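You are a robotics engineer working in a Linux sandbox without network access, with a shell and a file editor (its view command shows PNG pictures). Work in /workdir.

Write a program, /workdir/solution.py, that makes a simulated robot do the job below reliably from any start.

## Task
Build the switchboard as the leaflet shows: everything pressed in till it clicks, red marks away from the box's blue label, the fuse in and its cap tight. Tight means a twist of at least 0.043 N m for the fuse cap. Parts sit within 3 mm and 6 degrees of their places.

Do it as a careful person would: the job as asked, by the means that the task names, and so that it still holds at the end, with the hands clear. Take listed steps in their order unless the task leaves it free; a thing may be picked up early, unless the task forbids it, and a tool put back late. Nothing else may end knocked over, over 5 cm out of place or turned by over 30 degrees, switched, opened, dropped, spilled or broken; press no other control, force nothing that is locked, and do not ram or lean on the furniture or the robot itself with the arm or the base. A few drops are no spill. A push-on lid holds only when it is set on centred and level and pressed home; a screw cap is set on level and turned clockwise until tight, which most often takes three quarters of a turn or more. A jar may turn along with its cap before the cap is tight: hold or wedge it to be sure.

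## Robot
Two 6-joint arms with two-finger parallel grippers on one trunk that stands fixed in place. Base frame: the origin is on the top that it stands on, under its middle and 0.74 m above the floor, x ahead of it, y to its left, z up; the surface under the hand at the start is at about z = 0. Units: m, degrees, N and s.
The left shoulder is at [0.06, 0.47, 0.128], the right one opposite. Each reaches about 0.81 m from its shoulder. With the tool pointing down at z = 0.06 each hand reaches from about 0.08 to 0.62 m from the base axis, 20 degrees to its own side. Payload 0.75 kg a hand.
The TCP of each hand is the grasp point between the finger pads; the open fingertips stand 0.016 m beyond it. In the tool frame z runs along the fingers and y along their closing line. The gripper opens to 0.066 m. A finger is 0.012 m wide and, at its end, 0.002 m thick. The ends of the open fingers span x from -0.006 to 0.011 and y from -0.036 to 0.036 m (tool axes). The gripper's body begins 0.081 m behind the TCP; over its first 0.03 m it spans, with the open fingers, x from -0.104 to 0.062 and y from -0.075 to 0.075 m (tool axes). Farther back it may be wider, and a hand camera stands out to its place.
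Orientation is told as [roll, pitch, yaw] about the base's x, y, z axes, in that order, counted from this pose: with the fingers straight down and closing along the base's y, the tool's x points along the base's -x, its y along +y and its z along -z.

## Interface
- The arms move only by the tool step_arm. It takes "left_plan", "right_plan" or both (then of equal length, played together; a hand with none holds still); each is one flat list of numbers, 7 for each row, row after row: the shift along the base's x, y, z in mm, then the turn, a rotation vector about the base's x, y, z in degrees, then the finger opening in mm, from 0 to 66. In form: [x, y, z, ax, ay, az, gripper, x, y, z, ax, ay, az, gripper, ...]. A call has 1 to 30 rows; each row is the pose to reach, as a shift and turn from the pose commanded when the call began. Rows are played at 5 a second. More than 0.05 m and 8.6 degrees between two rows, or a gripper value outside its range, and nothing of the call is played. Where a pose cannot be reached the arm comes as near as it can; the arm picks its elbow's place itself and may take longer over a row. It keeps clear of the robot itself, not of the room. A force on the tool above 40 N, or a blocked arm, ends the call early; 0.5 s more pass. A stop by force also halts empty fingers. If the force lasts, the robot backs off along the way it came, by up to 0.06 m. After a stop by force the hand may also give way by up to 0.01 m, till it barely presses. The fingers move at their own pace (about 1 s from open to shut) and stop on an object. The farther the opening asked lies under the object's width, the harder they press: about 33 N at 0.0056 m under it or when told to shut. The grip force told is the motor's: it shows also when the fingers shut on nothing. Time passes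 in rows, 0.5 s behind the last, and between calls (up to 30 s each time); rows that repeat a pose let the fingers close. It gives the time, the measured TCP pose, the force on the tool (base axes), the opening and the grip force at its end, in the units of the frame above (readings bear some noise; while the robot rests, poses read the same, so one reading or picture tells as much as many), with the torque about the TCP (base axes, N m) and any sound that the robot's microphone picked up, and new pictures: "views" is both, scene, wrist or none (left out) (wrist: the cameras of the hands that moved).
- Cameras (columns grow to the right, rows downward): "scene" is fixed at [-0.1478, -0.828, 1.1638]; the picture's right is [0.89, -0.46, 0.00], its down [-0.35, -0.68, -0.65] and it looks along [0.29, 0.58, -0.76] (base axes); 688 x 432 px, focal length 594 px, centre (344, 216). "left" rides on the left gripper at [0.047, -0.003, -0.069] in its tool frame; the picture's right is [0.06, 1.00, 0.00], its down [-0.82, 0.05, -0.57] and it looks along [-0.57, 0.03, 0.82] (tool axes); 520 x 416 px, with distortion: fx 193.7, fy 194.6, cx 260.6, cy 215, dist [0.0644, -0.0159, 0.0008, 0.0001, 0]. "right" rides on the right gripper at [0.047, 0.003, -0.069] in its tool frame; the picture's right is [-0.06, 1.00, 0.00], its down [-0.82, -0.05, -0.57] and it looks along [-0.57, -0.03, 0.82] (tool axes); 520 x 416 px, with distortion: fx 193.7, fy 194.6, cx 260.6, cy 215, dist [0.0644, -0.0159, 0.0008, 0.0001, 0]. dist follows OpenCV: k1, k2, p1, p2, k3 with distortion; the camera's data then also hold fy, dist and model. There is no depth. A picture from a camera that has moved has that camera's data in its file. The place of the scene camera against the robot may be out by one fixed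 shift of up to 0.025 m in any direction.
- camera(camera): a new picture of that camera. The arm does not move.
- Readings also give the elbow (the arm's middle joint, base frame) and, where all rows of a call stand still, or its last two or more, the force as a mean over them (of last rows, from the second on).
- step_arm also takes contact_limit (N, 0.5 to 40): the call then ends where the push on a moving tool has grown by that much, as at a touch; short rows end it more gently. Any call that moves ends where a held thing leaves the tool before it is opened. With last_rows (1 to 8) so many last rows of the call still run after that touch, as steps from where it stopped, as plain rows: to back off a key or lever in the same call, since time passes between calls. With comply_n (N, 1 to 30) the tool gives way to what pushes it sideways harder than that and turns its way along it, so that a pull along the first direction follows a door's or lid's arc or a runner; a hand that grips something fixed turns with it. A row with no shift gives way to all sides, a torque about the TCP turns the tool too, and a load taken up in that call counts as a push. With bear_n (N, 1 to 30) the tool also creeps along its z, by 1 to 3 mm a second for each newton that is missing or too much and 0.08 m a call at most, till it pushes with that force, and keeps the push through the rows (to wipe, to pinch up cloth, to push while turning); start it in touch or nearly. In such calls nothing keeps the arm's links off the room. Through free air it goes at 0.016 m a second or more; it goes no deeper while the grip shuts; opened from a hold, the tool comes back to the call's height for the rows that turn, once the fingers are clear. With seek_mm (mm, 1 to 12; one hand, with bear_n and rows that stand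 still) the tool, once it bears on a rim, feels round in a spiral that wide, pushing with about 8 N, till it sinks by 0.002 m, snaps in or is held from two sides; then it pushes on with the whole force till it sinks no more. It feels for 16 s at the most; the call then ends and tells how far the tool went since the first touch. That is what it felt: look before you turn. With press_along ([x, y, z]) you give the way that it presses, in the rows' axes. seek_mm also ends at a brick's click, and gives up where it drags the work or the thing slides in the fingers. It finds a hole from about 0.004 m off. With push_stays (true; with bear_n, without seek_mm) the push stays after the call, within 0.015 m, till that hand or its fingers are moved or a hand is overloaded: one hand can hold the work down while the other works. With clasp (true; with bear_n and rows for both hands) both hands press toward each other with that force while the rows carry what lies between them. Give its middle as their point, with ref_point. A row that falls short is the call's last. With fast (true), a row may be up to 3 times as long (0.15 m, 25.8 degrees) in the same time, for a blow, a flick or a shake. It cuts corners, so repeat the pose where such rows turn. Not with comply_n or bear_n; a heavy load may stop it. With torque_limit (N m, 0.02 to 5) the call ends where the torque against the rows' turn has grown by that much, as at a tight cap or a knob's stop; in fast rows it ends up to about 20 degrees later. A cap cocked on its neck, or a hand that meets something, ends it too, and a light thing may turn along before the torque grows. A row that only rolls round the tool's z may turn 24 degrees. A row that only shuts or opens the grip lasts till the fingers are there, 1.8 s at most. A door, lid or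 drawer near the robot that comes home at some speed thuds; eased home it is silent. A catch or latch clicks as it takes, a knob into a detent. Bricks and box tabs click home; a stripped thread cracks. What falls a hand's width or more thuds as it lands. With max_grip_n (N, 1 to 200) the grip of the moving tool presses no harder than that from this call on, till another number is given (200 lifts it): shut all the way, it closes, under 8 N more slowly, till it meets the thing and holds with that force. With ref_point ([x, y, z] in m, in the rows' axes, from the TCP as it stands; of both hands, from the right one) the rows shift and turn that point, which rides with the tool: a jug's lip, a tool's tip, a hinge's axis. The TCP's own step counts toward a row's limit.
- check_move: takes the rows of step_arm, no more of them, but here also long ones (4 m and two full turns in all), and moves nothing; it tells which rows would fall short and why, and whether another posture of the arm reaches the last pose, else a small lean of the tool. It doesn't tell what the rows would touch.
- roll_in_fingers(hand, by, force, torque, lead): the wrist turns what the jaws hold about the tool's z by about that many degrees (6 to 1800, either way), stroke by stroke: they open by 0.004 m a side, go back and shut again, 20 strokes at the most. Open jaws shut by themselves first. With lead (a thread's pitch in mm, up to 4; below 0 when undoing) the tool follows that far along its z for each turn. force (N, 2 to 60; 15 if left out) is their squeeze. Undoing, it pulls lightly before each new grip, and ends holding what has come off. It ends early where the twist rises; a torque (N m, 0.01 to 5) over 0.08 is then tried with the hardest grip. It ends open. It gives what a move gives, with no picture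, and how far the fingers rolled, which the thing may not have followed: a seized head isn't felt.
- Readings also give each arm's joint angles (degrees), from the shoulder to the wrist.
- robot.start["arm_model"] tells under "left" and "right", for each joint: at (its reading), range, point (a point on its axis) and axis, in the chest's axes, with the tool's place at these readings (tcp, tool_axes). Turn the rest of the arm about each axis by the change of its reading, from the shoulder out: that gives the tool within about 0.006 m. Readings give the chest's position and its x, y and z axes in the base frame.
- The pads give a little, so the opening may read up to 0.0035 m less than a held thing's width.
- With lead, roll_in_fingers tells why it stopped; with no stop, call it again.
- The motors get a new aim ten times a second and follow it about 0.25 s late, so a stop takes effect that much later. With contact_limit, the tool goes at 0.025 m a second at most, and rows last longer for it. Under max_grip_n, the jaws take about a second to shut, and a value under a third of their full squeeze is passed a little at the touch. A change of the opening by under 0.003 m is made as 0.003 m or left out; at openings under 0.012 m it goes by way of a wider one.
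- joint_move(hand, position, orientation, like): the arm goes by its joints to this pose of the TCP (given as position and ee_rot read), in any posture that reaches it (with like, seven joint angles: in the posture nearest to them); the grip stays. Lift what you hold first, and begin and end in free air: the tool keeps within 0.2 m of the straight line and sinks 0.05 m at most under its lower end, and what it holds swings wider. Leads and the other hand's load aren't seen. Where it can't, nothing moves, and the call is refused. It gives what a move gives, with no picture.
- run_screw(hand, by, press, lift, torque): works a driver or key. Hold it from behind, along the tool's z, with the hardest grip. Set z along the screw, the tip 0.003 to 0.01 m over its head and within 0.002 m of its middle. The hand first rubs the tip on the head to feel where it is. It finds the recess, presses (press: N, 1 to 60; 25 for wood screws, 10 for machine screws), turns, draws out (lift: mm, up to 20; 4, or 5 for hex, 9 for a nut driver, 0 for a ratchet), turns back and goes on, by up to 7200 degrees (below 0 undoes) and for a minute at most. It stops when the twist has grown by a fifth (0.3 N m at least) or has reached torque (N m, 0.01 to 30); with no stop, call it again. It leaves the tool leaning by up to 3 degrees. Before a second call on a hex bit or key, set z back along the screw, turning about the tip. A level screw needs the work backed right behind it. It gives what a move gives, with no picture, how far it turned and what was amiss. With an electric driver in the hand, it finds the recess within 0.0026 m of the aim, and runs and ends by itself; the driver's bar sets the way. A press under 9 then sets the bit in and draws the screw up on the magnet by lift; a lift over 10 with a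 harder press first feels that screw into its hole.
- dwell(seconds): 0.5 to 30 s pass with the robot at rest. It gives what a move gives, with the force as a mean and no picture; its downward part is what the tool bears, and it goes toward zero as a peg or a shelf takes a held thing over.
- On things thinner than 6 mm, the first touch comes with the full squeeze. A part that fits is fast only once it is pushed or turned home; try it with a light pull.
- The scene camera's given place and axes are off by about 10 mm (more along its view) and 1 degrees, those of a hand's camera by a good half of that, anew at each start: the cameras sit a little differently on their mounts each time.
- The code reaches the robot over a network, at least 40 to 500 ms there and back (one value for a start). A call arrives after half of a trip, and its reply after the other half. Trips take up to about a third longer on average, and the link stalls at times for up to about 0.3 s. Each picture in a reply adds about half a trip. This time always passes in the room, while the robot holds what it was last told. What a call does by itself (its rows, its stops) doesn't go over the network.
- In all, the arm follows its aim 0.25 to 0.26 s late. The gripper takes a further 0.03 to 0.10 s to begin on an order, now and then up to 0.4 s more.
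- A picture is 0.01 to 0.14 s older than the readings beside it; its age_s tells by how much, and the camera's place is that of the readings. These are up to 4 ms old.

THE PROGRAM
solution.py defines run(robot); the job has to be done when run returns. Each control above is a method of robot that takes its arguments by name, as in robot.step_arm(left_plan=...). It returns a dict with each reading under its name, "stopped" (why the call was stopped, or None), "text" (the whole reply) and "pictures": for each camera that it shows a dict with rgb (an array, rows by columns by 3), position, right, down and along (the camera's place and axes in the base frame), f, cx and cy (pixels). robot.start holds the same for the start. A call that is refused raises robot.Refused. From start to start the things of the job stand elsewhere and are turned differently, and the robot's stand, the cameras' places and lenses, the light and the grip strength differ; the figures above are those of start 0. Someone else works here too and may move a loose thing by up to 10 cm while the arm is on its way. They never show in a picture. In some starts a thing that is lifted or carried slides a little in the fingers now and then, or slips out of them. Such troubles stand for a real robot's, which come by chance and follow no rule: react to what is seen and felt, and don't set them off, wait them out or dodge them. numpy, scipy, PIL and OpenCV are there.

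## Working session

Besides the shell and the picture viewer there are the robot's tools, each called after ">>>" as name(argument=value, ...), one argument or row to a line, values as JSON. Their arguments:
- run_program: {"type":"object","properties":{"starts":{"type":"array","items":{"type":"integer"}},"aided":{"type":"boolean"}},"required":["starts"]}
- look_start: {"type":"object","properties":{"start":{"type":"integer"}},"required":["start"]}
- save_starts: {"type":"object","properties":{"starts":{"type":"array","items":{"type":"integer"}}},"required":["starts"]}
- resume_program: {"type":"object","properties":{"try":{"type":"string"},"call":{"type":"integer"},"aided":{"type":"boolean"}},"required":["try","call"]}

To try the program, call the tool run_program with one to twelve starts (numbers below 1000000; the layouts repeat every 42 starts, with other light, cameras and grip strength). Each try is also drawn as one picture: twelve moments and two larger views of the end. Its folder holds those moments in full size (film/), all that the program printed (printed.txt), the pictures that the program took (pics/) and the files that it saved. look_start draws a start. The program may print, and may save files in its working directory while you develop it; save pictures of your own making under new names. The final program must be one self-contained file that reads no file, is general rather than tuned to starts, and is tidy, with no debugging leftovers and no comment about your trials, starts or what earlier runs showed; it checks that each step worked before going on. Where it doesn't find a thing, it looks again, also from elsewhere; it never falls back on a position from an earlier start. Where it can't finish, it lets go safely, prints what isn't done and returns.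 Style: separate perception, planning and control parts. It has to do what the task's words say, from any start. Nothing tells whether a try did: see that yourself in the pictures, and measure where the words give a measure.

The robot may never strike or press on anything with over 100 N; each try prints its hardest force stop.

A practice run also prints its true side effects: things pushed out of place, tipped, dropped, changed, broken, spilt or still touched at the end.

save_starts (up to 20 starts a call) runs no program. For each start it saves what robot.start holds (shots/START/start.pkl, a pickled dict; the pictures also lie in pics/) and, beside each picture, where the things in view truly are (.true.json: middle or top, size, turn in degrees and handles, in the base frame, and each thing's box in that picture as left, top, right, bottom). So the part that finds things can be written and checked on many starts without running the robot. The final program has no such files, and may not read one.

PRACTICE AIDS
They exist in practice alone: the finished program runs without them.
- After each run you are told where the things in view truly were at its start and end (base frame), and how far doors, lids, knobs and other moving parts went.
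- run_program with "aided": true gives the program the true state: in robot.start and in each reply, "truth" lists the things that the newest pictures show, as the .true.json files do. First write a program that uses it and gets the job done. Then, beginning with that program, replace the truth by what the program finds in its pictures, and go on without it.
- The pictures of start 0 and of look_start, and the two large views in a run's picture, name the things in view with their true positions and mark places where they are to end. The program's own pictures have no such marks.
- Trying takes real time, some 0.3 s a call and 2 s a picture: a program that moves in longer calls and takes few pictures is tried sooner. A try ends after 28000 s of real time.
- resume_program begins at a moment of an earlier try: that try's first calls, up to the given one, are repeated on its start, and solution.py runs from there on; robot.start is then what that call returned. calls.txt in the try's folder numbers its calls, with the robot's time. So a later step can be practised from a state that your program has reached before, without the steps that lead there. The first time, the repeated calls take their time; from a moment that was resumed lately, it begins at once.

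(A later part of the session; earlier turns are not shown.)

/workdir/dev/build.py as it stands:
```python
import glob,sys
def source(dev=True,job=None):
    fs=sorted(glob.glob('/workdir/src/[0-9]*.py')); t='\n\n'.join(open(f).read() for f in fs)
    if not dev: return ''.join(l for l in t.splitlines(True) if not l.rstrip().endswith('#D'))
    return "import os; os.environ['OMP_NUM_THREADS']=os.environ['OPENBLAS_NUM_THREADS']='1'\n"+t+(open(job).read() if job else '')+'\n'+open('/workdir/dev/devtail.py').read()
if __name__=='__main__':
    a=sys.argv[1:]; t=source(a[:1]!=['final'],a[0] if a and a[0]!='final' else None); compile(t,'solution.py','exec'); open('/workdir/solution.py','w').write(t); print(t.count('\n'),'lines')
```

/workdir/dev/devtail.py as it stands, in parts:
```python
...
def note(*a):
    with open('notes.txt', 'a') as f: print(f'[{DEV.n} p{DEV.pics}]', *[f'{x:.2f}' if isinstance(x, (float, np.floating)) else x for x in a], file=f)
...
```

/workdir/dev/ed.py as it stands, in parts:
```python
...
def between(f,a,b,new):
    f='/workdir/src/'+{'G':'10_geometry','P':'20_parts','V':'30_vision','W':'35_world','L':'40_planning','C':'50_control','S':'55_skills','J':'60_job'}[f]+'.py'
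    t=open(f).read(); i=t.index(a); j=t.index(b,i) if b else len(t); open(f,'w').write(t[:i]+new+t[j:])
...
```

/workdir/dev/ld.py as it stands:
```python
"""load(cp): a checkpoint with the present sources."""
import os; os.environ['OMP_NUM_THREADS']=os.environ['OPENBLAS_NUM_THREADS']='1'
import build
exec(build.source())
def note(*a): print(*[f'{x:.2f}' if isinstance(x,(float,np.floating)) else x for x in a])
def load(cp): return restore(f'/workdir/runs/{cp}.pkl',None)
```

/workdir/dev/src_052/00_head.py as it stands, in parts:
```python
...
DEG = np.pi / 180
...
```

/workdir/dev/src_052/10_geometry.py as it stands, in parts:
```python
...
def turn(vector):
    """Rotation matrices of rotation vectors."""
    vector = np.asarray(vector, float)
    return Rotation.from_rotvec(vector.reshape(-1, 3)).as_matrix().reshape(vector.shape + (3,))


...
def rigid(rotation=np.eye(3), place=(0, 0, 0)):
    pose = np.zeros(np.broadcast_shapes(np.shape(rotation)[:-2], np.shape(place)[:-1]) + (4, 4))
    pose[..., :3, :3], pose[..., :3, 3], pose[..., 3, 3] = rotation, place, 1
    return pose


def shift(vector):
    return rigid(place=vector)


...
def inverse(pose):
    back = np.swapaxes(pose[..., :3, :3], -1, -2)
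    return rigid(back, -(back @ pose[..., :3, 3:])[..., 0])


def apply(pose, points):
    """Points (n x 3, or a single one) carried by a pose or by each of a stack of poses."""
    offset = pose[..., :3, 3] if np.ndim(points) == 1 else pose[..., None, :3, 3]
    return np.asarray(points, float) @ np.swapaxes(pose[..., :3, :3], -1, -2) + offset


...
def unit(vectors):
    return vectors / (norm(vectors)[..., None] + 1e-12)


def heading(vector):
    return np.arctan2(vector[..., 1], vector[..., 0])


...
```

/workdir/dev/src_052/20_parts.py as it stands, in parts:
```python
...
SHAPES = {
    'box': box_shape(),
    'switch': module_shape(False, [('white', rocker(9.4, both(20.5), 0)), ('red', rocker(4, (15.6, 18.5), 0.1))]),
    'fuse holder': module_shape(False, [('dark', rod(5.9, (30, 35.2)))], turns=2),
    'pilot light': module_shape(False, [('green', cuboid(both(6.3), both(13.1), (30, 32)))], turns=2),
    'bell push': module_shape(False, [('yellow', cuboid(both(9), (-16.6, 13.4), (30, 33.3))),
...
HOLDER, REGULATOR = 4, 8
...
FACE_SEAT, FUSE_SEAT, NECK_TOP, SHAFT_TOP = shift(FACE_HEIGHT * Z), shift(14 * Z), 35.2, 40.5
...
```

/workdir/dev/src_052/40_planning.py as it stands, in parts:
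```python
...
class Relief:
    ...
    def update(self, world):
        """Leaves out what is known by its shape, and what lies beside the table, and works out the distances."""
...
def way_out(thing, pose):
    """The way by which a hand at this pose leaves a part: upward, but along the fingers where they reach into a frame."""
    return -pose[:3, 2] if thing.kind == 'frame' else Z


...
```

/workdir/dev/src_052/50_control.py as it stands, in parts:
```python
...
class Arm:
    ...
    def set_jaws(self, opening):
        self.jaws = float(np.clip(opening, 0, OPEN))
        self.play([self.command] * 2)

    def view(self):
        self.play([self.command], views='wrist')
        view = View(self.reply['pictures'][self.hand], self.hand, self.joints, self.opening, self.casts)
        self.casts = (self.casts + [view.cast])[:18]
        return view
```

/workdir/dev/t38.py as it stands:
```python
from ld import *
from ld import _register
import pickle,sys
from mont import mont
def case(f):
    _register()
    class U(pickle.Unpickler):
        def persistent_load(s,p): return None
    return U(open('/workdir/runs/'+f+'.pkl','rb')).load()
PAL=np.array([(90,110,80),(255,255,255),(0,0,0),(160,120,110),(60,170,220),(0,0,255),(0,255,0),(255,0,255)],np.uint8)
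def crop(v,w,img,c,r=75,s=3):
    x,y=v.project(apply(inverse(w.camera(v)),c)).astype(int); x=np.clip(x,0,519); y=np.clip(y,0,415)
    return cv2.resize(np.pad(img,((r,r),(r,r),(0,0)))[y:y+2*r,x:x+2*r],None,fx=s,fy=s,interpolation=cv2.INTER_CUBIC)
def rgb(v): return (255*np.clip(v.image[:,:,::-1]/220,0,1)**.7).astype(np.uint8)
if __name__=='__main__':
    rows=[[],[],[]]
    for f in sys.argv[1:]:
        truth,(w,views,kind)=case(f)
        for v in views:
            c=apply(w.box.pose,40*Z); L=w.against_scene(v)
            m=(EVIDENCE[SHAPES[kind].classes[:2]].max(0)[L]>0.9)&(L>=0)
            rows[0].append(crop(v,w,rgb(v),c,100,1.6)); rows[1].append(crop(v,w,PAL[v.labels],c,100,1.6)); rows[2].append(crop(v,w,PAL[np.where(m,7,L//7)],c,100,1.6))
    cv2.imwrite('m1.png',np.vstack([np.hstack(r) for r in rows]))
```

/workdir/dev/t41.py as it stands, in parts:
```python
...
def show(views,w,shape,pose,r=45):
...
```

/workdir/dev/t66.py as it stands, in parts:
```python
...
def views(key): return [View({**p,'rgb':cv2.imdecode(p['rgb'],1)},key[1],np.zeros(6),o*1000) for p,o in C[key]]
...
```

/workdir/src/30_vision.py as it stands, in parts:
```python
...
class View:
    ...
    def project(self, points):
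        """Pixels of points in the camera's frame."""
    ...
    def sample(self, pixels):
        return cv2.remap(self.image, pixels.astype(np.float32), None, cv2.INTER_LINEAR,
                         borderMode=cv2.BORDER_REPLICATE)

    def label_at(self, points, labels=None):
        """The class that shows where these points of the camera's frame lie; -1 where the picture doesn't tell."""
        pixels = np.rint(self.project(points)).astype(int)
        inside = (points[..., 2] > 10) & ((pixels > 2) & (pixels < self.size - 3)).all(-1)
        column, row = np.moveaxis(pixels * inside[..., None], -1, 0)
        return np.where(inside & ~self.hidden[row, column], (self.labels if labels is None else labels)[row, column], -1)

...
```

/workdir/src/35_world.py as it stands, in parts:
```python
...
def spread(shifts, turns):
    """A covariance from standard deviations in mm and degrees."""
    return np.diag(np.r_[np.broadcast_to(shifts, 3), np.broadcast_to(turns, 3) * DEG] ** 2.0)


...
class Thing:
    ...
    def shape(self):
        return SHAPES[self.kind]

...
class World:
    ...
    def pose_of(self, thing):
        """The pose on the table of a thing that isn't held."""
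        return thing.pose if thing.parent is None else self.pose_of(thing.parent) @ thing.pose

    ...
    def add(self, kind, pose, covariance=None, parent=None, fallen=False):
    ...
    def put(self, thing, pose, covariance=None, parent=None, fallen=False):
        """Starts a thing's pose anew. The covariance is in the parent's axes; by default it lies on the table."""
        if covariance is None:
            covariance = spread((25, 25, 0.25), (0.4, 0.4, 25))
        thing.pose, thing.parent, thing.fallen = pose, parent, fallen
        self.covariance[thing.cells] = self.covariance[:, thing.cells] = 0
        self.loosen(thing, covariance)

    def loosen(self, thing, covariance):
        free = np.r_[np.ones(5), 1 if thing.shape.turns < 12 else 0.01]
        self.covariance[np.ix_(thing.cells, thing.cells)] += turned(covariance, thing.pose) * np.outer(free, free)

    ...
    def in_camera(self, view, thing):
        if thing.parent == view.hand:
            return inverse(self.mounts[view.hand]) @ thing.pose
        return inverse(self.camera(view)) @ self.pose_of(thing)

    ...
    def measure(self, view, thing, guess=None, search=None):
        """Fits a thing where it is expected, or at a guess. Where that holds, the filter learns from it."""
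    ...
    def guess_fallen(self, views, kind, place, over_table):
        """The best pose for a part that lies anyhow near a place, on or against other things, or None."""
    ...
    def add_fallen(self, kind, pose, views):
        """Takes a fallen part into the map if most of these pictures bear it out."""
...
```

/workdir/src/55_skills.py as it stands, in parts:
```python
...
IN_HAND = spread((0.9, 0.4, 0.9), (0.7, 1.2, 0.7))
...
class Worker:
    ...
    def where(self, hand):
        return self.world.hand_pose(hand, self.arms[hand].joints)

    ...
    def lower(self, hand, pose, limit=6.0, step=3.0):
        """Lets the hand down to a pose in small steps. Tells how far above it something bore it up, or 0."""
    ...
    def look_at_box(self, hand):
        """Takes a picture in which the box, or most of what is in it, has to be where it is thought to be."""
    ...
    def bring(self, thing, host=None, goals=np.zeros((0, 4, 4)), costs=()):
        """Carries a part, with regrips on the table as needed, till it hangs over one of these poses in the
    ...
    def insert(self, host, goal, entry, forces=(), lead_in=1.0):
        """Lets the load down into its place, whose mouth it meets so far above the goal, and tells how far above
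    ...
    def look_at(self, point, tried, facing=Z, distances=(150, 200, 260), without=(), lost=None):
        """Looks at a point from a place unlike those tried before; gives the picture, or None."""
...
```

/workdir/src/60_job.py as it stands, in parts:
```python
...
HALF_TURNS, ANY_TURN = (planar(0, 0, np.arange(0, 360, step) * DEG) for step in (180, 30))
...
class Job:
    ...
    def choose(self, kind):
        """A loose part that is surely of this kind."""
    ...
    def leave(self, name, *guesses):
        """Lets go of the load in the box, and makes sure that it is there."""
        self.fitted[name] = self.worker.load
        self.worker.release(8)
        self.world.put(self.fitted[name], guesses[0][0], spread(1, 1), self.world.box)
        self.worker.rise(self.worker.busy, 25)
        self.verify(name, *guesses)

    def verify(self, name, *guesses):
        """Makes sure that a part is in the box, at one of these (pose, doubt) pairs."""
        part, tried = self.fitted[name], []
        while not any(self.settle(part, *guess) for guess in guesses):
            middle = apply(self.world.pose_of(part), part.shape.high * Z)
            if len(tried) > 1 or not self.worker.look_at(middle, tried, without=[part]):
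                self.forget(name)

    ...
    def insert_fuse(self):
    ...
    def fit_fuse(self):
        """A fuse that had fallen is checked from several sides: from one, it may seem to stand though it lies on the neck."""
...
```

```bash
cd /workdir && cp -r src dev/src_053 && dev/e <<'E'
sub(V, '''def find_mount(views):''', '''def neck_is_plugged(view, holder):
    """Whether a fuse stands in the holder at this pose in the camera's frame: light, with the dark neck round its near side."""
    sides = turn((heading(inverse(holder)[:3, 3]) + np.linspace(-110, 110, 12) * DEG)[:, None] * Z) @ X
    points = apply(holder, sides[:, None] * np.array([0, 1, 3.5, 4, 4.5, 5, 5.5])[:, None] + NECK_TOP * Z)
    light = view.sample(view.project(points)).mean(-1)
    note('  plugged?', light[:, :2].mean() / light[:, 2:].min(1).max(), np.arcsin(unit(inverse(holder)[:3, 3] - NECK_TOP * Z)[2]) / DEG)  #D
    return (view.label_at(points) >= 0).all() and light[:, :2].mean() > 1.4 * light[:, 2:].min(1).max()


def find_mount(views):''')
sub(J, '''        return world.measure(worker.look_at_box(worker.busy), part)
''', '''        view = worker.look_at_box(worker.busy)
        if part.kind == 'fuse':
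            return neck_is_plugged(view, world.in_camera(view, self.fitted[HOLDER]))
        return world.measure(view, part)
''')
between(J, '    def insert_fuse(self):', '    def plan_stroke', '''    def fit_fuse(self):
        worker, world, holder = self.worker, self.world, self.fitted[HOLDER]
        if 'fuse' in self.fitted:
            self.verify('fuse', (holder.pose @ FUSE_SEAT, 1))
            return
        fuse, ends = self.choose('fuse'), np.array([np.eye(4), rigid(turn(np.pi * Y), 32 * Z)])
        goals = (shift(2 * Z) @ FUSE_SEAT @ ANY_TURN[:, None] @ ends).reshape(-1, 4, 4)
        goal = worker.bring(fuse, holder, goals, np.zeros(len(goals)))
        if goal[2, 2] < 0:
            goal = goal @ ends[1]
            world.put(fuse, fuse.pose @ ends[1], IN_HAND, fuse.parent)
        worker.insert(holder, goal, NECK_TOP - goal[2, 3], lead_in=1.8)
        self.leave('fuse', (holder.pose @ FUSE_SEAT, 1))
        note('  SEATED fuse')  #D

''')
sub(J, "if len(tried) > 1 or not self.worker.look_at(middle, tried, without=[part]):", "if len(tried) > 2 or not self.worker.look_at(middle, tried, without=[part]):")
E
cat dev/t53.py; ls runs/05[23]_*/fallen_* ; grep -h "FALLEN? fuse " runs/05[23]_*/notes.txt
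```

```text
from t41 import *
ld.fallen_case=lambda *a:0
rows=[]
run=sys.argv[1]
import glob
cp=sorted(glob.glob(f'/workdir/runs/{run}/cp_*.pkl'),key=lambda f:int(f.split('_')[-1][:-4]))[0]
j=case(cp[14:-4]); j=j[1] if isinstance(j,tuple) else j
r=j.planner.relief; r.update(j.world)
for n in sys.argv[2:]:
    truth,(w,views,(kind,place))=case(run+'/fallen_'+n)
    pose=w.guess_fallen(views,kind,place,r.over_table)
    if pose is not None: rows.append(show(views[-4:],w,SHAPES[kind],pose,40))
cv2.imwrite('m1.png',np.vstack(rows))
runs/052_start341/fallen_1199.pkl
runs/052_start341/fallen_1212.pkl
runs/052_start341/fallen_193.pkl
runs/052_start341/fallen_211.pkl
runs/052_start341/fallen_756.pkl
runs/052_start341/fallen_774.pkl
runs/052_start343/fallen_415.pkl
runs/052_start343/fallen_423.pkl
runs/052_start343/fallen_967.pkl
runs/052_start343/fallen_987.pkl
runs/052_start344/fallen_1219.pkl
runs/052_start344/fallen_1234.pkl
runs/052_start344/fallen_301.pkl
runs/052_start344/fallen_318.pkl
runs/052_start344/fallen_783.pkl
runs/052_start344/fallen_793.pkl
runs/052_start344/fallen_812.pkl
runs/052_start344/fallen_937.pkl
runs/052_start345/fallen_1293.pkl
runs/052_start345/fallen_1304.pkl
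runs/052_start346/fallen_1008.pkl
runs/052_start346/fallen_371.pkl
runs/052_start346/fallen_960.pkl
runs/052_start346/fallen_992.pkl
runs/052_start347/fallen_175.pkl
runs/052_start347/fallen_197.pkl
runs/052_start347/fallen_832.pkl
runs/052_start347/fallen_852.pkl
runs/053_start350/fallen_841.pkl
runs/053_start351/fallen_749.pkl
runs/053_start351/fallen_785.pkl
runs/053_start351/fallen_819.pkl
runs/053_start351/fallen_840.pkl
runs/053_start351/fallen_862.pkl
runs/053_start351/fallen_872.pkl
runs/053_start352/fallen_831.pkl
runs/053_start352/fallen_844.pkl
runs/053_start353/fallen_1025.pkl
runs/053_start353/fallen_1041.pkl
runs/053_start353/fallen_1056.pkl
runs/053_start353/fallen_1069.pkl
runs/053_start353/fallen_1079.pkl
runs/053_start353/fallen_1099.pkl
runs/053_start353/fallen_1110.pkl
runs/053_start353/fallen_1122.pkl
runs/053_start353/fallen_1137.pkl
runs/053_start353/fallen_1210.pkl
runs/053_start353/fallen_1225.pkl
runs/053_start353/fallen_1237.pkl
runs/053_start353/fallen_1356.pkl
runs/053_start353/fallen_1372.pkl
runs/053_start353/fallen_1387.pkl
runs/053_start353/fallen_1402.pkl
runs/053_start353/fallen_1423.pkl
runs/053_start353/fallen_1440.pkl
runs/053_start353/fallen_1452.pkl
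runs/053_start353/fallen_1465.pkl
runs/053_start353/fallen_1477.pkl
runs/053_start353/fallen_1553.pkl
runs/053_start353/fallen_1568.pkl
runs/053_start353/fallen_1587.pkl
runs/053_start353/fallen_1721.pkl
runs/053_start353/fallen_1733.pkl
runs/053_start353/fallen_1749.pkl
runs/053_start353/fallen_1767.pkl
runs/053_start353/fallen_1778.pkl
runs/053_start353/fallen_1794.pkl
runs/053_start353/fallen_1805.pkl
runs/053_start353/fallen_1819.pkl
runs/053_start353/fallen_1893.pkl
runs/053_start353/fallen_1910.pkl
runs/053_start353/fallen_2044.pkl
runs/053_start353/fallen_2059.pkl
runs/053_start353/fallen_2074.pkl
runs/053_start353/fallen_2086.pkl
runs/053_start353/fallen_2094.pkl
runs/053_start353/fallen_2108.pkl
runs/053_start353/fallen_2130.pkl
runs/053_start353/fallen_2147.pkl
runs/053_start353/fallen_779.pkl
runs/053_start353/fallen_799.pkl
runs/053_start353/fallen_820.pkl
runs/053_start353/fallen_836.pkl
runs/053_start353/fallen_900.pkl
runs/053_start353/fallen_915.pkl
runs/053_start354/fallen_1006.pkl
runs/053_start354/fallen_1016.pkl
runs/053_start354/fallen_1032.pkl
runs/053_start354/fallen_1042.pkl
runs/053_start354/fallen_1056.pkl
runs/053_start354/fallen_1066.pkl
runs/053_start354/fallen_1081.pkl
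runs/053_start354/fallen_830.pkl
runs/053_start354/fallen_847.pkl
runs/053_start354/fallen_869.pkl
runs/053_start354/fallen_884.pkl
runs/053_start354/fallen_894.pkl
runs/053_start354/fallen_908.pkl
runs/053_start354/fallen_918.pkl
runs/053_start354/fallen_933.pkl
runs/053_start354/fallen_942.pkl
runs/053_start354/fallen_955.pkl
runs/053_start354/fallen_965.pkl
runs/053_start354/fallen_978.pkl
runs/053_start354/fallen_988.pkl
runs/053_start355/fallen_1001.pkl
runs/053_start355/fallen_982.pkl
runs/053_start356/fallen_832.pkl
runs/053_start356/fallen_846.pkl
runs/053_start356/fallen_873.pkl
runs/053_start356/fallen_895.pkl
runs/053_start356/fallen_979.pkl
runs/053_start356/fallen_998.pkl
runs/053_start359/fallen_793.pkl
runs/053_start359/fallen_861.pkl
runs/053_start359/fallen_878.pkl
runs/053_start359/fallen_916.pkl
runs/053_start359/fallen_934.pkl
[1199 p250]   FALLEN? fuse cap 3 0.48 0.52 middle [405.39 115.01  58.67] tilt 90.00
[1212 p254]   FALLEN? fuse cap 7 0.43 0.69 middle [403.5  114.71  58.56] tilt 0.00
[937 p214]   FALLEN? fuse 3 0.35 0.86 middle [ 443.96 -386.3    16.42] tilt 4.43
[1219 p261]   FALLEN? fuse cap 3 0.87 0.94 middle [ 301.53 -130.09   61.27] tilt 90.00
[1234 p265]   FALLEN? fuse cap 7 0.74 0.92 middle [ 301.57 -130.85   61.41] tilt 89.27
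[1293 p249]   FALLEN? fuse 3 0.33 0.71 middle [ 304.44 -301.42   17.  ] tilt 0.42
[1304 p253]   FALLEN? fuse 7 0.42 0.85 middle [ 303.69 -301.24   17.73] tilt 0.80
[371 p92]   FALLEN? fuse holder 3 1.57 0.67 middle [366.21  83.06  13.17] tilt 91.56
[960 p205]   FALLEN? fuse 3 0.34 0.98 middle [ 251.8  -150.27   18.54] tilt 1.58
[992 p212]   FALLEN? fuse 3 0.52 0.94 middle [ 252.44 -149.6    18.23] tilt 1.69
[1008 p216]   FALLEN? fuse 7 0.54 0.95 middle [ 251.98 -149.6    16.68] tilt 1.25
[841 p182]   FALLEN? fuse 3 0.16 0.44 middle [350.26  12.49  63.42] tilt 18.06
[749 p174]   FALLEN? fuse 3 0.48 0.95 middle [ 384.22 -350.6    16.53] tilt 3.33
[785 p187]   FALLEN? fuse 3 0.75 0.93 middle [ 383.97 -349.86   16.81] tilt 2.56
[819 p199]   FALLEN? fuse 3 0.68 0.97 middle [ 384.03 -350.44   15.94] tilt 1.14
[840 p207]   FALLEN? fuse 3 0.70 0.96 middle [ 383.97 -349.87   16.84] tilt 1.45
[862 p215]   FALLEN? fuse 3 0.77 0.96 middle [ 384.   -349.8    16.45] tilt 2.10
[872 p219]   FALLEN? fuse 7 0.65 0.96 middle [ 384.07 -350.23   17.23] tilt 2.10
[831 p190]   FALLEN? fuse 3 0.27 0.39 middle [357.91  67.66  51.82] tilt 91.47
[844 p194]   FALLEN? fuse 7 0.25 0.81 middle [359.29  66.5   52.88] tilt 90.20
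[779 p168]   FALLEN? fuse 3 0.71 0.73 middle [298.48  -4.35  64.84] tilt 2.62
[799 p172]   FALLEN? fuse 7 0.73 0.77 middle [298.56  -3.98  64.66] tilt 1.67
[820 p175]   FALLEN? fuse 7 0.72 0.72 middle [298.76  -4.16  63.84] tilt 1.09
[836 p179]   FALLEN? fuse 7 0.71 0.75 middle [298.48  -3.91  64.72] tilt 2.60
[900 p198]   FALLEN? fuse 3 0.12 0.12 middle [265.59 -83.7   55.41] tilt 36.61
[915 p201]   FALLEN? fuse 6 0.03 0.20 middle [299.72 -41.99  11.65] tilt 70.51
[1025 p238]   FALLEN? fuse 7 0.14 0.55 middle [226.57  74.25  56.84] tilt 59.65
[1041 p242]   FALLEN? fuse 7 0.08 0.38 middle [224.51  75.82  63.25] tilt 20.37
[1056 p245]   FALLEN? fuse 7 0.00 0.14 middle [ 1.75 57.34 35.48] tilt 90.36
[1069 p248]   FALLEN? fuse 7 0.44 0.21 middle [662.21 249.    12.36] tilt 62.06
[1079 p251]   FALLEN? fuse 7 0.01 0.18 middle [251.44  91.26   3.33] tilt 90.26
[1099 p254]   FALLEN? fuse 7 0.18 0.14 middle [ 63.39 -28.93  15.12] tilt 35.20
[1110 p257]   FALLEN? fuse 7 0.16 0.22 middle [ 61.93 -25.19  18.34] tilt 28.14
[1122 p260]   FALLEN? fuse 7 0.00 0.23 middle [ 568.54 -163.76   16.16] tilt 10.65
[1137 p263]   FALLEN? fuse 7 0.07 0.09 middle [186.25  -5.28  53.21] tilt 89.43
[1210 p292]   FALLEN? fuse 3 0.06 0.19 middle [222.41  73.87  52.35] tilt 88.86
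[1225 p295]   FALLEN? fuse 6 0.11 0.52 middle [222.71  70.06  50.94] tilt 91.02
[1237 p299]   FALLEN? fuse 7 0.10 0.32 middle [217.6   77.12  50.97] tilt 91.72
[1356 p336]   FALLEN? fuse 7 0.19 0.39 middle [221.83  72.95  51.67] tilt 86.66
[1372 p340]   FALLEN? fuse 7 0.06 0.35 middle [224.74  73.53  63.13] tilt 17.23
[1387 p343]   FALLEN? fuse 7 0.02 0.00 middle [31.55 43.42 30.86] tilt 144.22
[1402 p346]   FALLEN? fuse 7 0.20 0.12 middle [ 59.57 -20.98  17.42] tilt 30.91
[1423 p349]   FALLEN? fuse 4 0.00 0.29 middle [  -3.62 -374.03   10.36] tilt 60.97
[1440 p352]   FALLEN? fuse 7 0.18 0.18 middle [ 60.32 -23.59  18.12] tilt 29.13
[1452 p355]   FALLEN? fuse 7 0.17 0.06 middle [646.25 247.67  11.02] tilt 118.17
[1465 p358]   FALLEN? fuse 5 1.72 0.08 middle [ 705.92 -246.71   10.69] tilt 120.12
[1477 p361]   FALLEN? fuse 7 0.00 0.24 middle [  -6.6  -378.23    5.47] tilt 84.26
[1553 p390]   FALLEN? fuse 3 0.10 0.44 middle [227.7   70.14  55.4 ] tilt 70.10
[1568 p394]   FALLEN? fuse 7 0.04 0.00 middle [285.98 -55.28  56.84] tilt 37.27
[1587 p397]   FALLEN? fuse 7 0.01 0.20 middle [236.35 -50.97  52.79] tilt 90.32
[1721 p434]   FALLEN? fuse 7 0.33 0.21 middle [ 58.04 -17.34  18.12] tilt 10.27
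[1733 p437]   FALLEN? fuse 7 0.04 0.28 middle [219.25  74.7   50.53] tilt 94.73
[1749 p440]   FALLEN? fuse 7 0.00 0.00 middle [ -0.73 293.07  10.95] tilt 119.30
[1767 p443]   FALLEN? fuse 7 0.00 0.15 middle [   1.44 -372.58    7.55] tilt 74.59
[1778 p446]   FALLEN? fuse 7 0.00 0.23 middle [  25.34 -356.71   10.28] tilt 59.48
[1794 p449]   FALLEN? fuse 7 0.40 0.12 middle [-25.46 -45.61  20.04] tilt 37.10
[1805 p452]   FALLEN? fuse 7 0.00 0.07 middle [  -6.   -362.85   11.02] tilt 121.66
[1819 p455]   FALLEN? fuse 7 0.00 0.07 middle [ 21.69 353.4    7.73] tilt 71.19
[1893 p484]   FALLEN? fuse 3 0.11 0.15 middle [264.74 -85.19  54.1 ] tilt 32.12
[1910 p487]   FALLEN? fuse 6 0.04 0.54 middle [222.62  72.87  50.31] tilt 90.77
[2044 p524]   FALLEN? fuse 7 0.14 0.13 middle [ 60.25 -32.21  15.83] tilt 31.14
[2059 p527]   FALLEN? fuse 7 0.00 0.00 middle [  3.16 304.56  16.78] tilt 13.08
[2074 p530]   FALLEN? fuse 6 0.00 0.29 middle [ -17.23 -387.36   10.14] tilt 66.92
[2086 p533]   FALLEN? fuse 7 0.16 0.18 middle [224.22  74.89  60.84] tilt 41.45
[2094 p536]   FALLEN? fuse 7 0.00 0.19 middle [  31.37 -353.29    9.89] tilt 116.71
[2108 p539]   FALLEN? fuse 7 0.00 0.09 middle [ 16.56 358.43   7.38] tilt 107.85
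[2130 p542]   FALLEN? fuse 7 0.21 0.16 middle [ 54.89 -19.04  16.16] tilt 23.02
[2147 p545]   FALLEN? fuse 7 0.00 0.07 middle [  65.39 -353.69   12.53] tilt 50.03
[830 p181]   FALLEN? fuse 3 1.47 0.89 middle [385.38 -52.91  48.31] tilt 107.52
[847 p185]   FALLEN? fuse 7 1.16 0.81 middle [385.47 -52.71  47.96] tilt 110.27
[869 p192]   FALLEN? fuse 3 1.70 0.87 middle [390.49 -55.28  43.2 ] tilt 88.60
[884 p196]   FALLEN? fuse 7 1.42 0.85 middle [390.69 -55.28  43.29] tilt 92.26
[894 p199]   FALLEN? fuse 3 2.16 0.83 middle [389.95 -58.35  43.53] tilt 93.87
[908 p203]   FALLEN? fuse 7 1.62 0.88 middle [389.72 -59.08  43.45] tilt 90.09
[918 p206]   FALLEN? fuse 3 2.16 0.83 middle [389.9  -58.59  42.84] tilt 86.40
[933 p210]   FALLEN? fuse 7 1.69 0.86 middle [389.86 -57.05  43.59] tilt 98.16
[942 p213]   FALLEN? fuse 3 1.75 0.86 middle [390.13 -56.78  43.24] tilt 91.60
[955 p217]   FALLEN? fuse 7 1.43 0.89 middle [390.15 -56.49  43.21] tilt 90.01
[965 p220]   FALLEN? fuse 3 2.06 0.86 middle [389.68 -58.48  43.69] tilt 87.95
[978 p224]   FALLEN? fuse 7 1.85 0.91 middle [389.98 -57.94  43.51] tilt 84.41
[988 p227]   FALLEN? fuse 3 1.99 0.87 middle [389.88 -58.34  44.29] tilt 89.16
[1006 p231]   FALLEN? fuse 7 1.46 0.86 middle [389.75 -58.4   43.6 ] tilt 89.97
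[1016 p234]   FALLEN? fuse 3 1.97 0.84 middle [390.04 -57.93  43.21] tilt 90.52
[1032 p238]   FALLEN? fuse 7 1.64 0.85 middle [389.86 -58.92  43.2 ] tilt 84.64
[1042 p241]   FALLEN? fuse 3 2.03 0.86 middle [389.68 -59.26  43.47] tilt 87.97
[1056 p245]   FALLEN? fuse 7 1.63 0.86 middle [389.7  -59.07  43.59] tilt 90.27
[1066 p248]   FALLEN? fuse 3 2.02 0.85 middle [389.43 -59.53  43.27] tilt 87.38
[1081 p252]   FALLEN? fuse 7 1.51 0.87 middle [389.35 -60.19  42.85] tilt 85.37
[982 p212]   FALLEN? fuse cap 3 0.81 1.00 middle [291.71  59.3   61.74] tilt 0.00
[1001 p216]   FALLEN? fuse cap 7 0.87 0.98 middle [292.36  59.89  61.16] tilt 0.00
[832 p180]   FALLEN? fuse 3 1.40 0.85 middle [ 413.02 -228.63   51.01] tilt 87.59
[846 p184]   FALLEN? fuse 7 1.73 0.70 middle [ 413.28 -228.71   51.37] tilt 90.97
[873 p191]   FALLEN? fuse 3 1.73 0.73 middle [ 413.01 -228.6    50.48] tilt 89.65
[895 p195]   FALLEN? fuse 7 1.94 0.79 middle [ 414.28 -228.6    51.34] tilt 90.14
[979 p217]   FALLEN? fuse cap 3 0.79 1.00 middle [ 372.4  -187.48   62.17] tilt 0.00
[998 p221]   FALLEN? fuse cap 7 0.74 0.98 middle [ 372.32 -187.42   61.41] tilt 0.00
[793 p175]   FALLEN? fuse 3 0.36 0.93 middle [ 434.28 -225.76   17.48] tilt 2.34
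[861 p196]   FALLEN? fuse 3 0.49 0.82 middle [498.35  16.33  55.11] tilt 107.69
[878 p200]   FALLEN? fuse 7 0.70 0.82 middle [497.74  18.11  54.22] tilt 102.11
[916 p209]   FALLEN? fuse 3 0.75 0.73 middle [495.77  15.38  51.95] tilt 94.99
[934 p213]   FALLEN? fuse 7 0.82 0.73 middle [495.88  15.13  51.78] tilt 86.28
```

```bash
cd /workdir && dev/e <<'E'
sub(W, '''        It is taken to do so only where that fits the picture clearly better.
        """
        self.loosen(thing, spread(0.1, 0.1))
''', '''        It is taken to do so only where that fits the picture clearly better, which a fuse on the table is too small to show.
        """
        self.loosen(thing, spread(0.1, 0.1))
        if thing.kind == 'fuse' and thing.fallen:
            return self.measure(view, thing)
''')
sub(W, "if cut and 'frame' not in kinds:", "if cut and 'frame' not in kinds or 'fuse' in kinds:")
sub(W, '''    if kind == 'fuse':
        return rests[1:]
''', '')
sub(W, "thing = self.add(kind, pose, spread(1.5, 100 / SHAPES[kind].radius), fallen=True)", "thing = self.add(kind, pose, spread(0.7, 3) if kind == 'fuse' else spread(1.5, 100 / SHAPES[kind].radius), fallen=True)")
sub(L, "[((0, 0, z), Y, 6, -2, 4) for z in (6, 26)])})", "[((0, 0, z), Y, 6, -2, 4) for z in (6, 26)]\n                  + [((0, y, 16), Z, 32, 2, 12) for y in (0, -3.5, 3.5)])})")
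sub(S, '''            if height and view not in (thing.seen_in, thing.parent and thing.parent.seen_in):''', '''            if height and view not in (thing.seen_in, thing.parent and thing.parent.seen_in) and not fallen_fuse:''')
sub(S, '''        planned, kind = world.pose_of(thing), thing.kind
        way = way_out(thing, planned @ carry.grip)
''', '''        planned, kind = world.pose_of(thing), thing.kind
        way, fallen_fuse = way_out(thing, planned @ carry.grip), kind == 'fuse' and thing.parent is None
''')
sub(S, '''        miss = (inverse(self.where(hand)) @ pose)[:3, 3]
        arm.set_jaws(0)
''', '''        if fallen_fuse and abs(planned[2, 2]) < 0.5:
            self.lower(hand, shift(-2 * Z) @ pose, 4, 1)
        miss = (inverse(self.where(hand)) @ pose)[:3, 3]
        arm.set_jaws(0)
''')
sub(S, "if thing.failed_grips > 1:", "if thing.failed_grips > 1 or thing.kind == 'fuse' and thing.parent is None:")
sub(S, "for azimuth, count in ((8, 1), (-8, 3)):", "for azimuth, count in ((8, 3 if kind == 'fuse' else 1), (-8, 3)):")
E
python dev/build.py; cat dev/t41.py; cat > dev/t70.py <<'E'
from t41 import *
ld.fallen_case=lambda *a:0
import glob
for spec in sys.argv[1:]:
    run,ns=spec.split(':')
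    cp=sorted(glob.glob(f'/workdir/runs/{run}/cp_*.pkl'),key=lambda f:int(f.split('_')[-1][:-4]))[0]
    j=case(cp[14:-4]); j=j[1] if isinstance(j,tuple) else j
    r=j.planner.relief; r.update(j.world)
    for n in ns.split(','):
        truth,(w,views,(kind,place))=case(run+'/fallen_'+n)
        print('==',run,n)
        pose=w.guess_fallen(views,kind,place,r.over_table)
        if pose is None: continue
        before=len(w.things); w.add_fallen(kind,pose,views[::-1])
        if len(w.things)>before:
            t=w.things[-1]; print('  ACCEPTED',round(t.best_fit,2),apply(t.pose,t.shape.middle).round(1),np.degrees(np.arccos(t.pose[2,2])).round())
        else: print('  refused')
E
cd dev && python t70.py 052_start345:1304 052_start346:1008 053_start351:872 053_start352:844 053_start353:799,820,836,1025,1041,1225,1356,1910 053_start354:847,884,908 053_start356:846,895 053_start359:878,934 2>&1 | cut -c1-150
```

```text
2759 lines
from t38 import *
import ld,time
def show(views,w,shape,pose,r=45):
    row=[]
    for v in (views*2)[:4]:
        c=apply(pose,shape.middle); s=160/r
        img=crop(v,w,rgb(v),c,r,s); x0=np.clip(v.project(apply(inverse(w.camera(v)),c)).astype(int),0,(519,415))
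        M=inverse(w.camera(v))@pose; vis=((shape.sides*(inverse(M)[:3,3]-shape.points)[:,None]).sum(-1)>0).any(1)
        for p in v.project(apply(M,shape.points[vis])): cv2.circle(img,tuple(int(x) for x in np.clip(((p-x0+r+.5)*s-.5)*8,-9e4,9e4)),7,(255,0,255),-1,cv2.LINE_AA,3)
        row.append(cv2.resize(img,(300,300)))
    return np.hstack(row)
if __name__=='__main__':
  rows=[]
  for f in sys.argv[1:]:
    truth,(w,views,kind)=case(f)
    b=[t for t in truth if 'box' in t['name']][0]
    t=[t for t in truth if 'switch m' in t['name'] and t['tilt']>90][0]
    c=(np.array(t['centre'])-b['centre'])*1000+apply(w.box.pose,20*Z)
    rng=np.random.default_rng(0)
    bd=[Backdrop(v,w.camera(v),w.scene(v)) for v in views]
    pose,worth=fit_to_backdrops(bd,SHAPES['switch'],c+rng.normal(size=(20000,3))*1.5,rng)
    print(f,c,worth,apply(pose,SHAPES['switch'].middle),np.degrees(np.arccos(pose[2,2])),[t.kind for t in w.things if np.hypot(*(w.pose_of(t)[:2,3]-c[:2]))<90])
    rows.append(show(views,w,SHAPES['switch'],pose))
  cv2.imwrite('m1.png',np.vstack(rows))
== 052_start345 1304
  FALLEN? fuse 7 0.42 0.85 middle [ 303.69 -301.24   17.73] tilt 0.80
  ACCEPTED 0.97 [ 303.8 -301.4   16.2] 0.0
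== 052_start346 1008
  FALLEN? fuse 7 0.54 0.95 middle [ 251.98 -149.6    16.68] tilt 1.25
  ACCEPTED 0.99 [ 252.1 -149.8   16. ] 0.0
== 053_start351 872
  FALLEN? fuse 7 0.65 0.96 middle [ 384.07 -350.23   17.23] tilt 2.10
  ACCEPTED 1.0 [ 384.2 -350.6   16.3] 0.0
== 053_start352 844
  FALLEN? fuse 7 0.25 0.81 middle [359.29  66.5   52.88] tilt 90.20
   measure fuse False score 0.00 len 0 in 0.00 shown 0.00 d [0. 0. 0. 0. 0. 0.]
  ACCEPTED 0.89 [359.6  65.9  52.6] 92.0
== 053_start353 799
  FALLEN? fuse 7 0.73 0.77 middle [298.56  -3.98  64.66] tilt 1.67
  ACCEPTED 0.98 [298.3  -4.1  63.6] 1.0
== 053_start353 820
  FALLEN? fuse 7 0.72 0.72 middle [298.76  -4.16  63.84] tilt 1.09
  ACCEPTED 0.98 [298.8  -4.1  63.6] 1.0
== 053_start353 836
  FALLEN? fuse 7 0.71 0.75 middle [298.48  -3.91  64.72] tilt 2.60
   measure fuse False score 0.44 len 54 in 0.85 shown 1.00 d [-0.25  0.01  0.4   3.23 -2.77  0.02]
  ACCEPTED 0.99 [298.7  -4.4  63.9] 1.0
== 053_start353 1025
  FALLEN? fuse 7 0.14 0.55 middle [226.57  74.25  56.84] tilt 59.65
   measure fuse False score 0.42 len 57 in 0.88 shown 0.36 d [ 1.18  0.81  1.75 -1.23  2.52 -0.  ]
   measure fuse False score 0.14 len 93 in 0.79 shown 1.00 d [ 0.86 -0.14  0.12 -0.15  0.21 -0.02]
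   measure fuse False score 0.36 len 145 in 0.63 shown 1.00 d [-1.41  1.72  0.16  0.28 -0.38 -0.07]
  refused
== 053_start353 1041
  FALLEN? fuse 7 0.10 0.38 middle [225.02  75.53  63.26] tilt 23.35
   measure fuse False score 0.26 len 90 in 0.72 shown 0.99 d [ 1.33  0.35  0.51  0.65 -0.51  0.03]
   measure fuse False score 0.42 len 103 in 0.90 shown 1.00 d [-0.17  0.68 -0.5  -1.8   0.7   0.02]
   measure fuse False score 0.09 len 59 in 1.00 shown 1.00 d [ 1.81 -0.2   0.5  -0.22 -1.4  -0.02]
   measure fuse False score 0.26 len 38 in 0.82 shown 0.15 d [ 0.91 -0.79  0.85 -0.03 -0.72 -0.01]
   measure fuse False score 0.00 len 0 in 1.00 shown 0.05 d [0. 0. 0. 0. 0. 0.]
   measure fuse False score 0.15 len 89 in 0.89 shown 0.99 d [ 0.29  0.68 -0.45 -1.05  0.31 -0.01]
  refused
== 053_start353 1225
  FALLEN? fuse 6 0.11 0.54 middle [222.63  70.44  50.85] tilt 91.81
   measure fuse False score 0.39 len 24 in 0.92 shown 0.65 d [-0.21  0.99  0.73 -1.18  1.45  0.01]
   measure fuse False score 0.40 len 101 in 0.91 shown 0.80 d [ 1.45  0.15  0.09  0.96 -0.36  0.01]
   measure fuse False score 0.09 len 49 in 0.95 shown 0.91 d [-0.16 -0.1   0.05 -0.07  0.05 -0.01]
   measure fuse False score 0.32 len 128 in 0.91 shown 0.84 d [ 1.2  -0.82  1.18  0.43  0.24  0.03]
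  refused
== 053_start353 1356
  FALLEN? fuse 7 0.19 0.39 middle [221.83  72.95  51.67] tilt 86.66
   measure fuse False score 0.32 len 62 in 0.97 shown 1.00 d [-0.08  0.38 -1.36 -0.75 -3.58 -0.  ]
   measure fuse False score 0.30 len 69 in 0.90 shown 0.48 d [-0.47  0.97 -2.48 -3.77 -1.97  0.  ]
   measure fuse False score 0.38 len 104 in 0.90 shown 1.00 d [0.41 1.01 2.5  1.87 0.34 0.  ]
   measure fuse False score 0.44 len 109 in 0.89 shown 0.99 d [ 1.02  2.45  1.09 -0.19 -1.02 -0.01]
   measure fuse False score 0.42 len 93 in 0.91 shown 0.98 d [ 0.76  0.65  1.48 -0.63  0.46 -0.03]
   measure fuse False score 0.21 len 53 in 0.98 shown 1.00 d [-0.95 -0.05 -0.31  0.5  -0.93 -0.  ]
  refused
== 053_start353 1910
  FALLEN? fuse 6 -0.00 0.49 middle [224.36  74.56  50.85] tilt 89.97
== 053_start354 847
  FALLEN? fuse 7 1.16 0.81 middle [385.47 -52.71  47.96] tilt 110.27
  ACCEPTED 0.94 [385.5 -52.9  47.9] 111.0
== 053_start354 884
  FALLEN? fuse 7 1.42 0.85 middle [390.69 -55.28  43.29] tilt 92.26
  ACCEPTED 0.99 [390.6 -55.5  43.1] 90.0
== 053_start354 908
  FALLEN? fuse 7 1.62 0.88 middle [389.72 -59.08  43.45] tilt 90.09
  ACCEPTED 0.95 [389.6 -58.1  42.8] 89.0
== 053_start356 846
  FALLEN? fuse 7 1.95 0.77 middle [ 412.7  -228.65   51.51] tilt 87.21
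   measure fuse False score 0.38 len 80 in 1.00 shown 1.00 d [-0.42  0.06  0.31  0.04 -0.19 -0.  ]
  ACCEPTED 0.97 [ 412.9 -228.1   51.5] 88.0
== 053_start356 895
  FALLEN? fuse 7 1.93 0.76 middle [ 413.99 -228.22   51.17] tilt 96.10
  ACCEPTED 0.79 [ 413.7 -228.3   51.1] 93.0
== 053_start359 878
  FALLEN? fuse 7 1.23 0.52 middle [603.67  -6.5    1.88] tilt 86.93
   measure fuse False score 0.63 len 6 in 1.00 shown 0.19 d [-0.41  0.25 -0.58  0.12  0.1  -0.  ]
   measure fuse False score 0.43 len 35 in 0.96 shown 1.00 d [ 1.01  1.9   0.02 -0.97  1.39 -0.01]
   measure fuse False score 0.00 len 32 in 0.78 shown 1.00 d [ 0.25  0.03  0.27 -0.14  0.15 -0.  ]
   measure fuse False score 0.44 len 69 in 1.00 shown 1.00 d [-0.61 -1.11 -0.93  1.17  0.78 -0.03]
   measure fuse False score 0.39 len 46 in 0.58 shown 1.00 d [-0.08  0.31 -0.32 -0.27  0.02  0.04]
  refused
== 053_start359 934
  FALLEN? fuse 7 1.08 0.28 middle [601.21  -6.05   7.93] tilt 65.44
```

```bash
cd /workdir && python dev/build.py dev/x_drop2.py
```

```text
2786 lines
```

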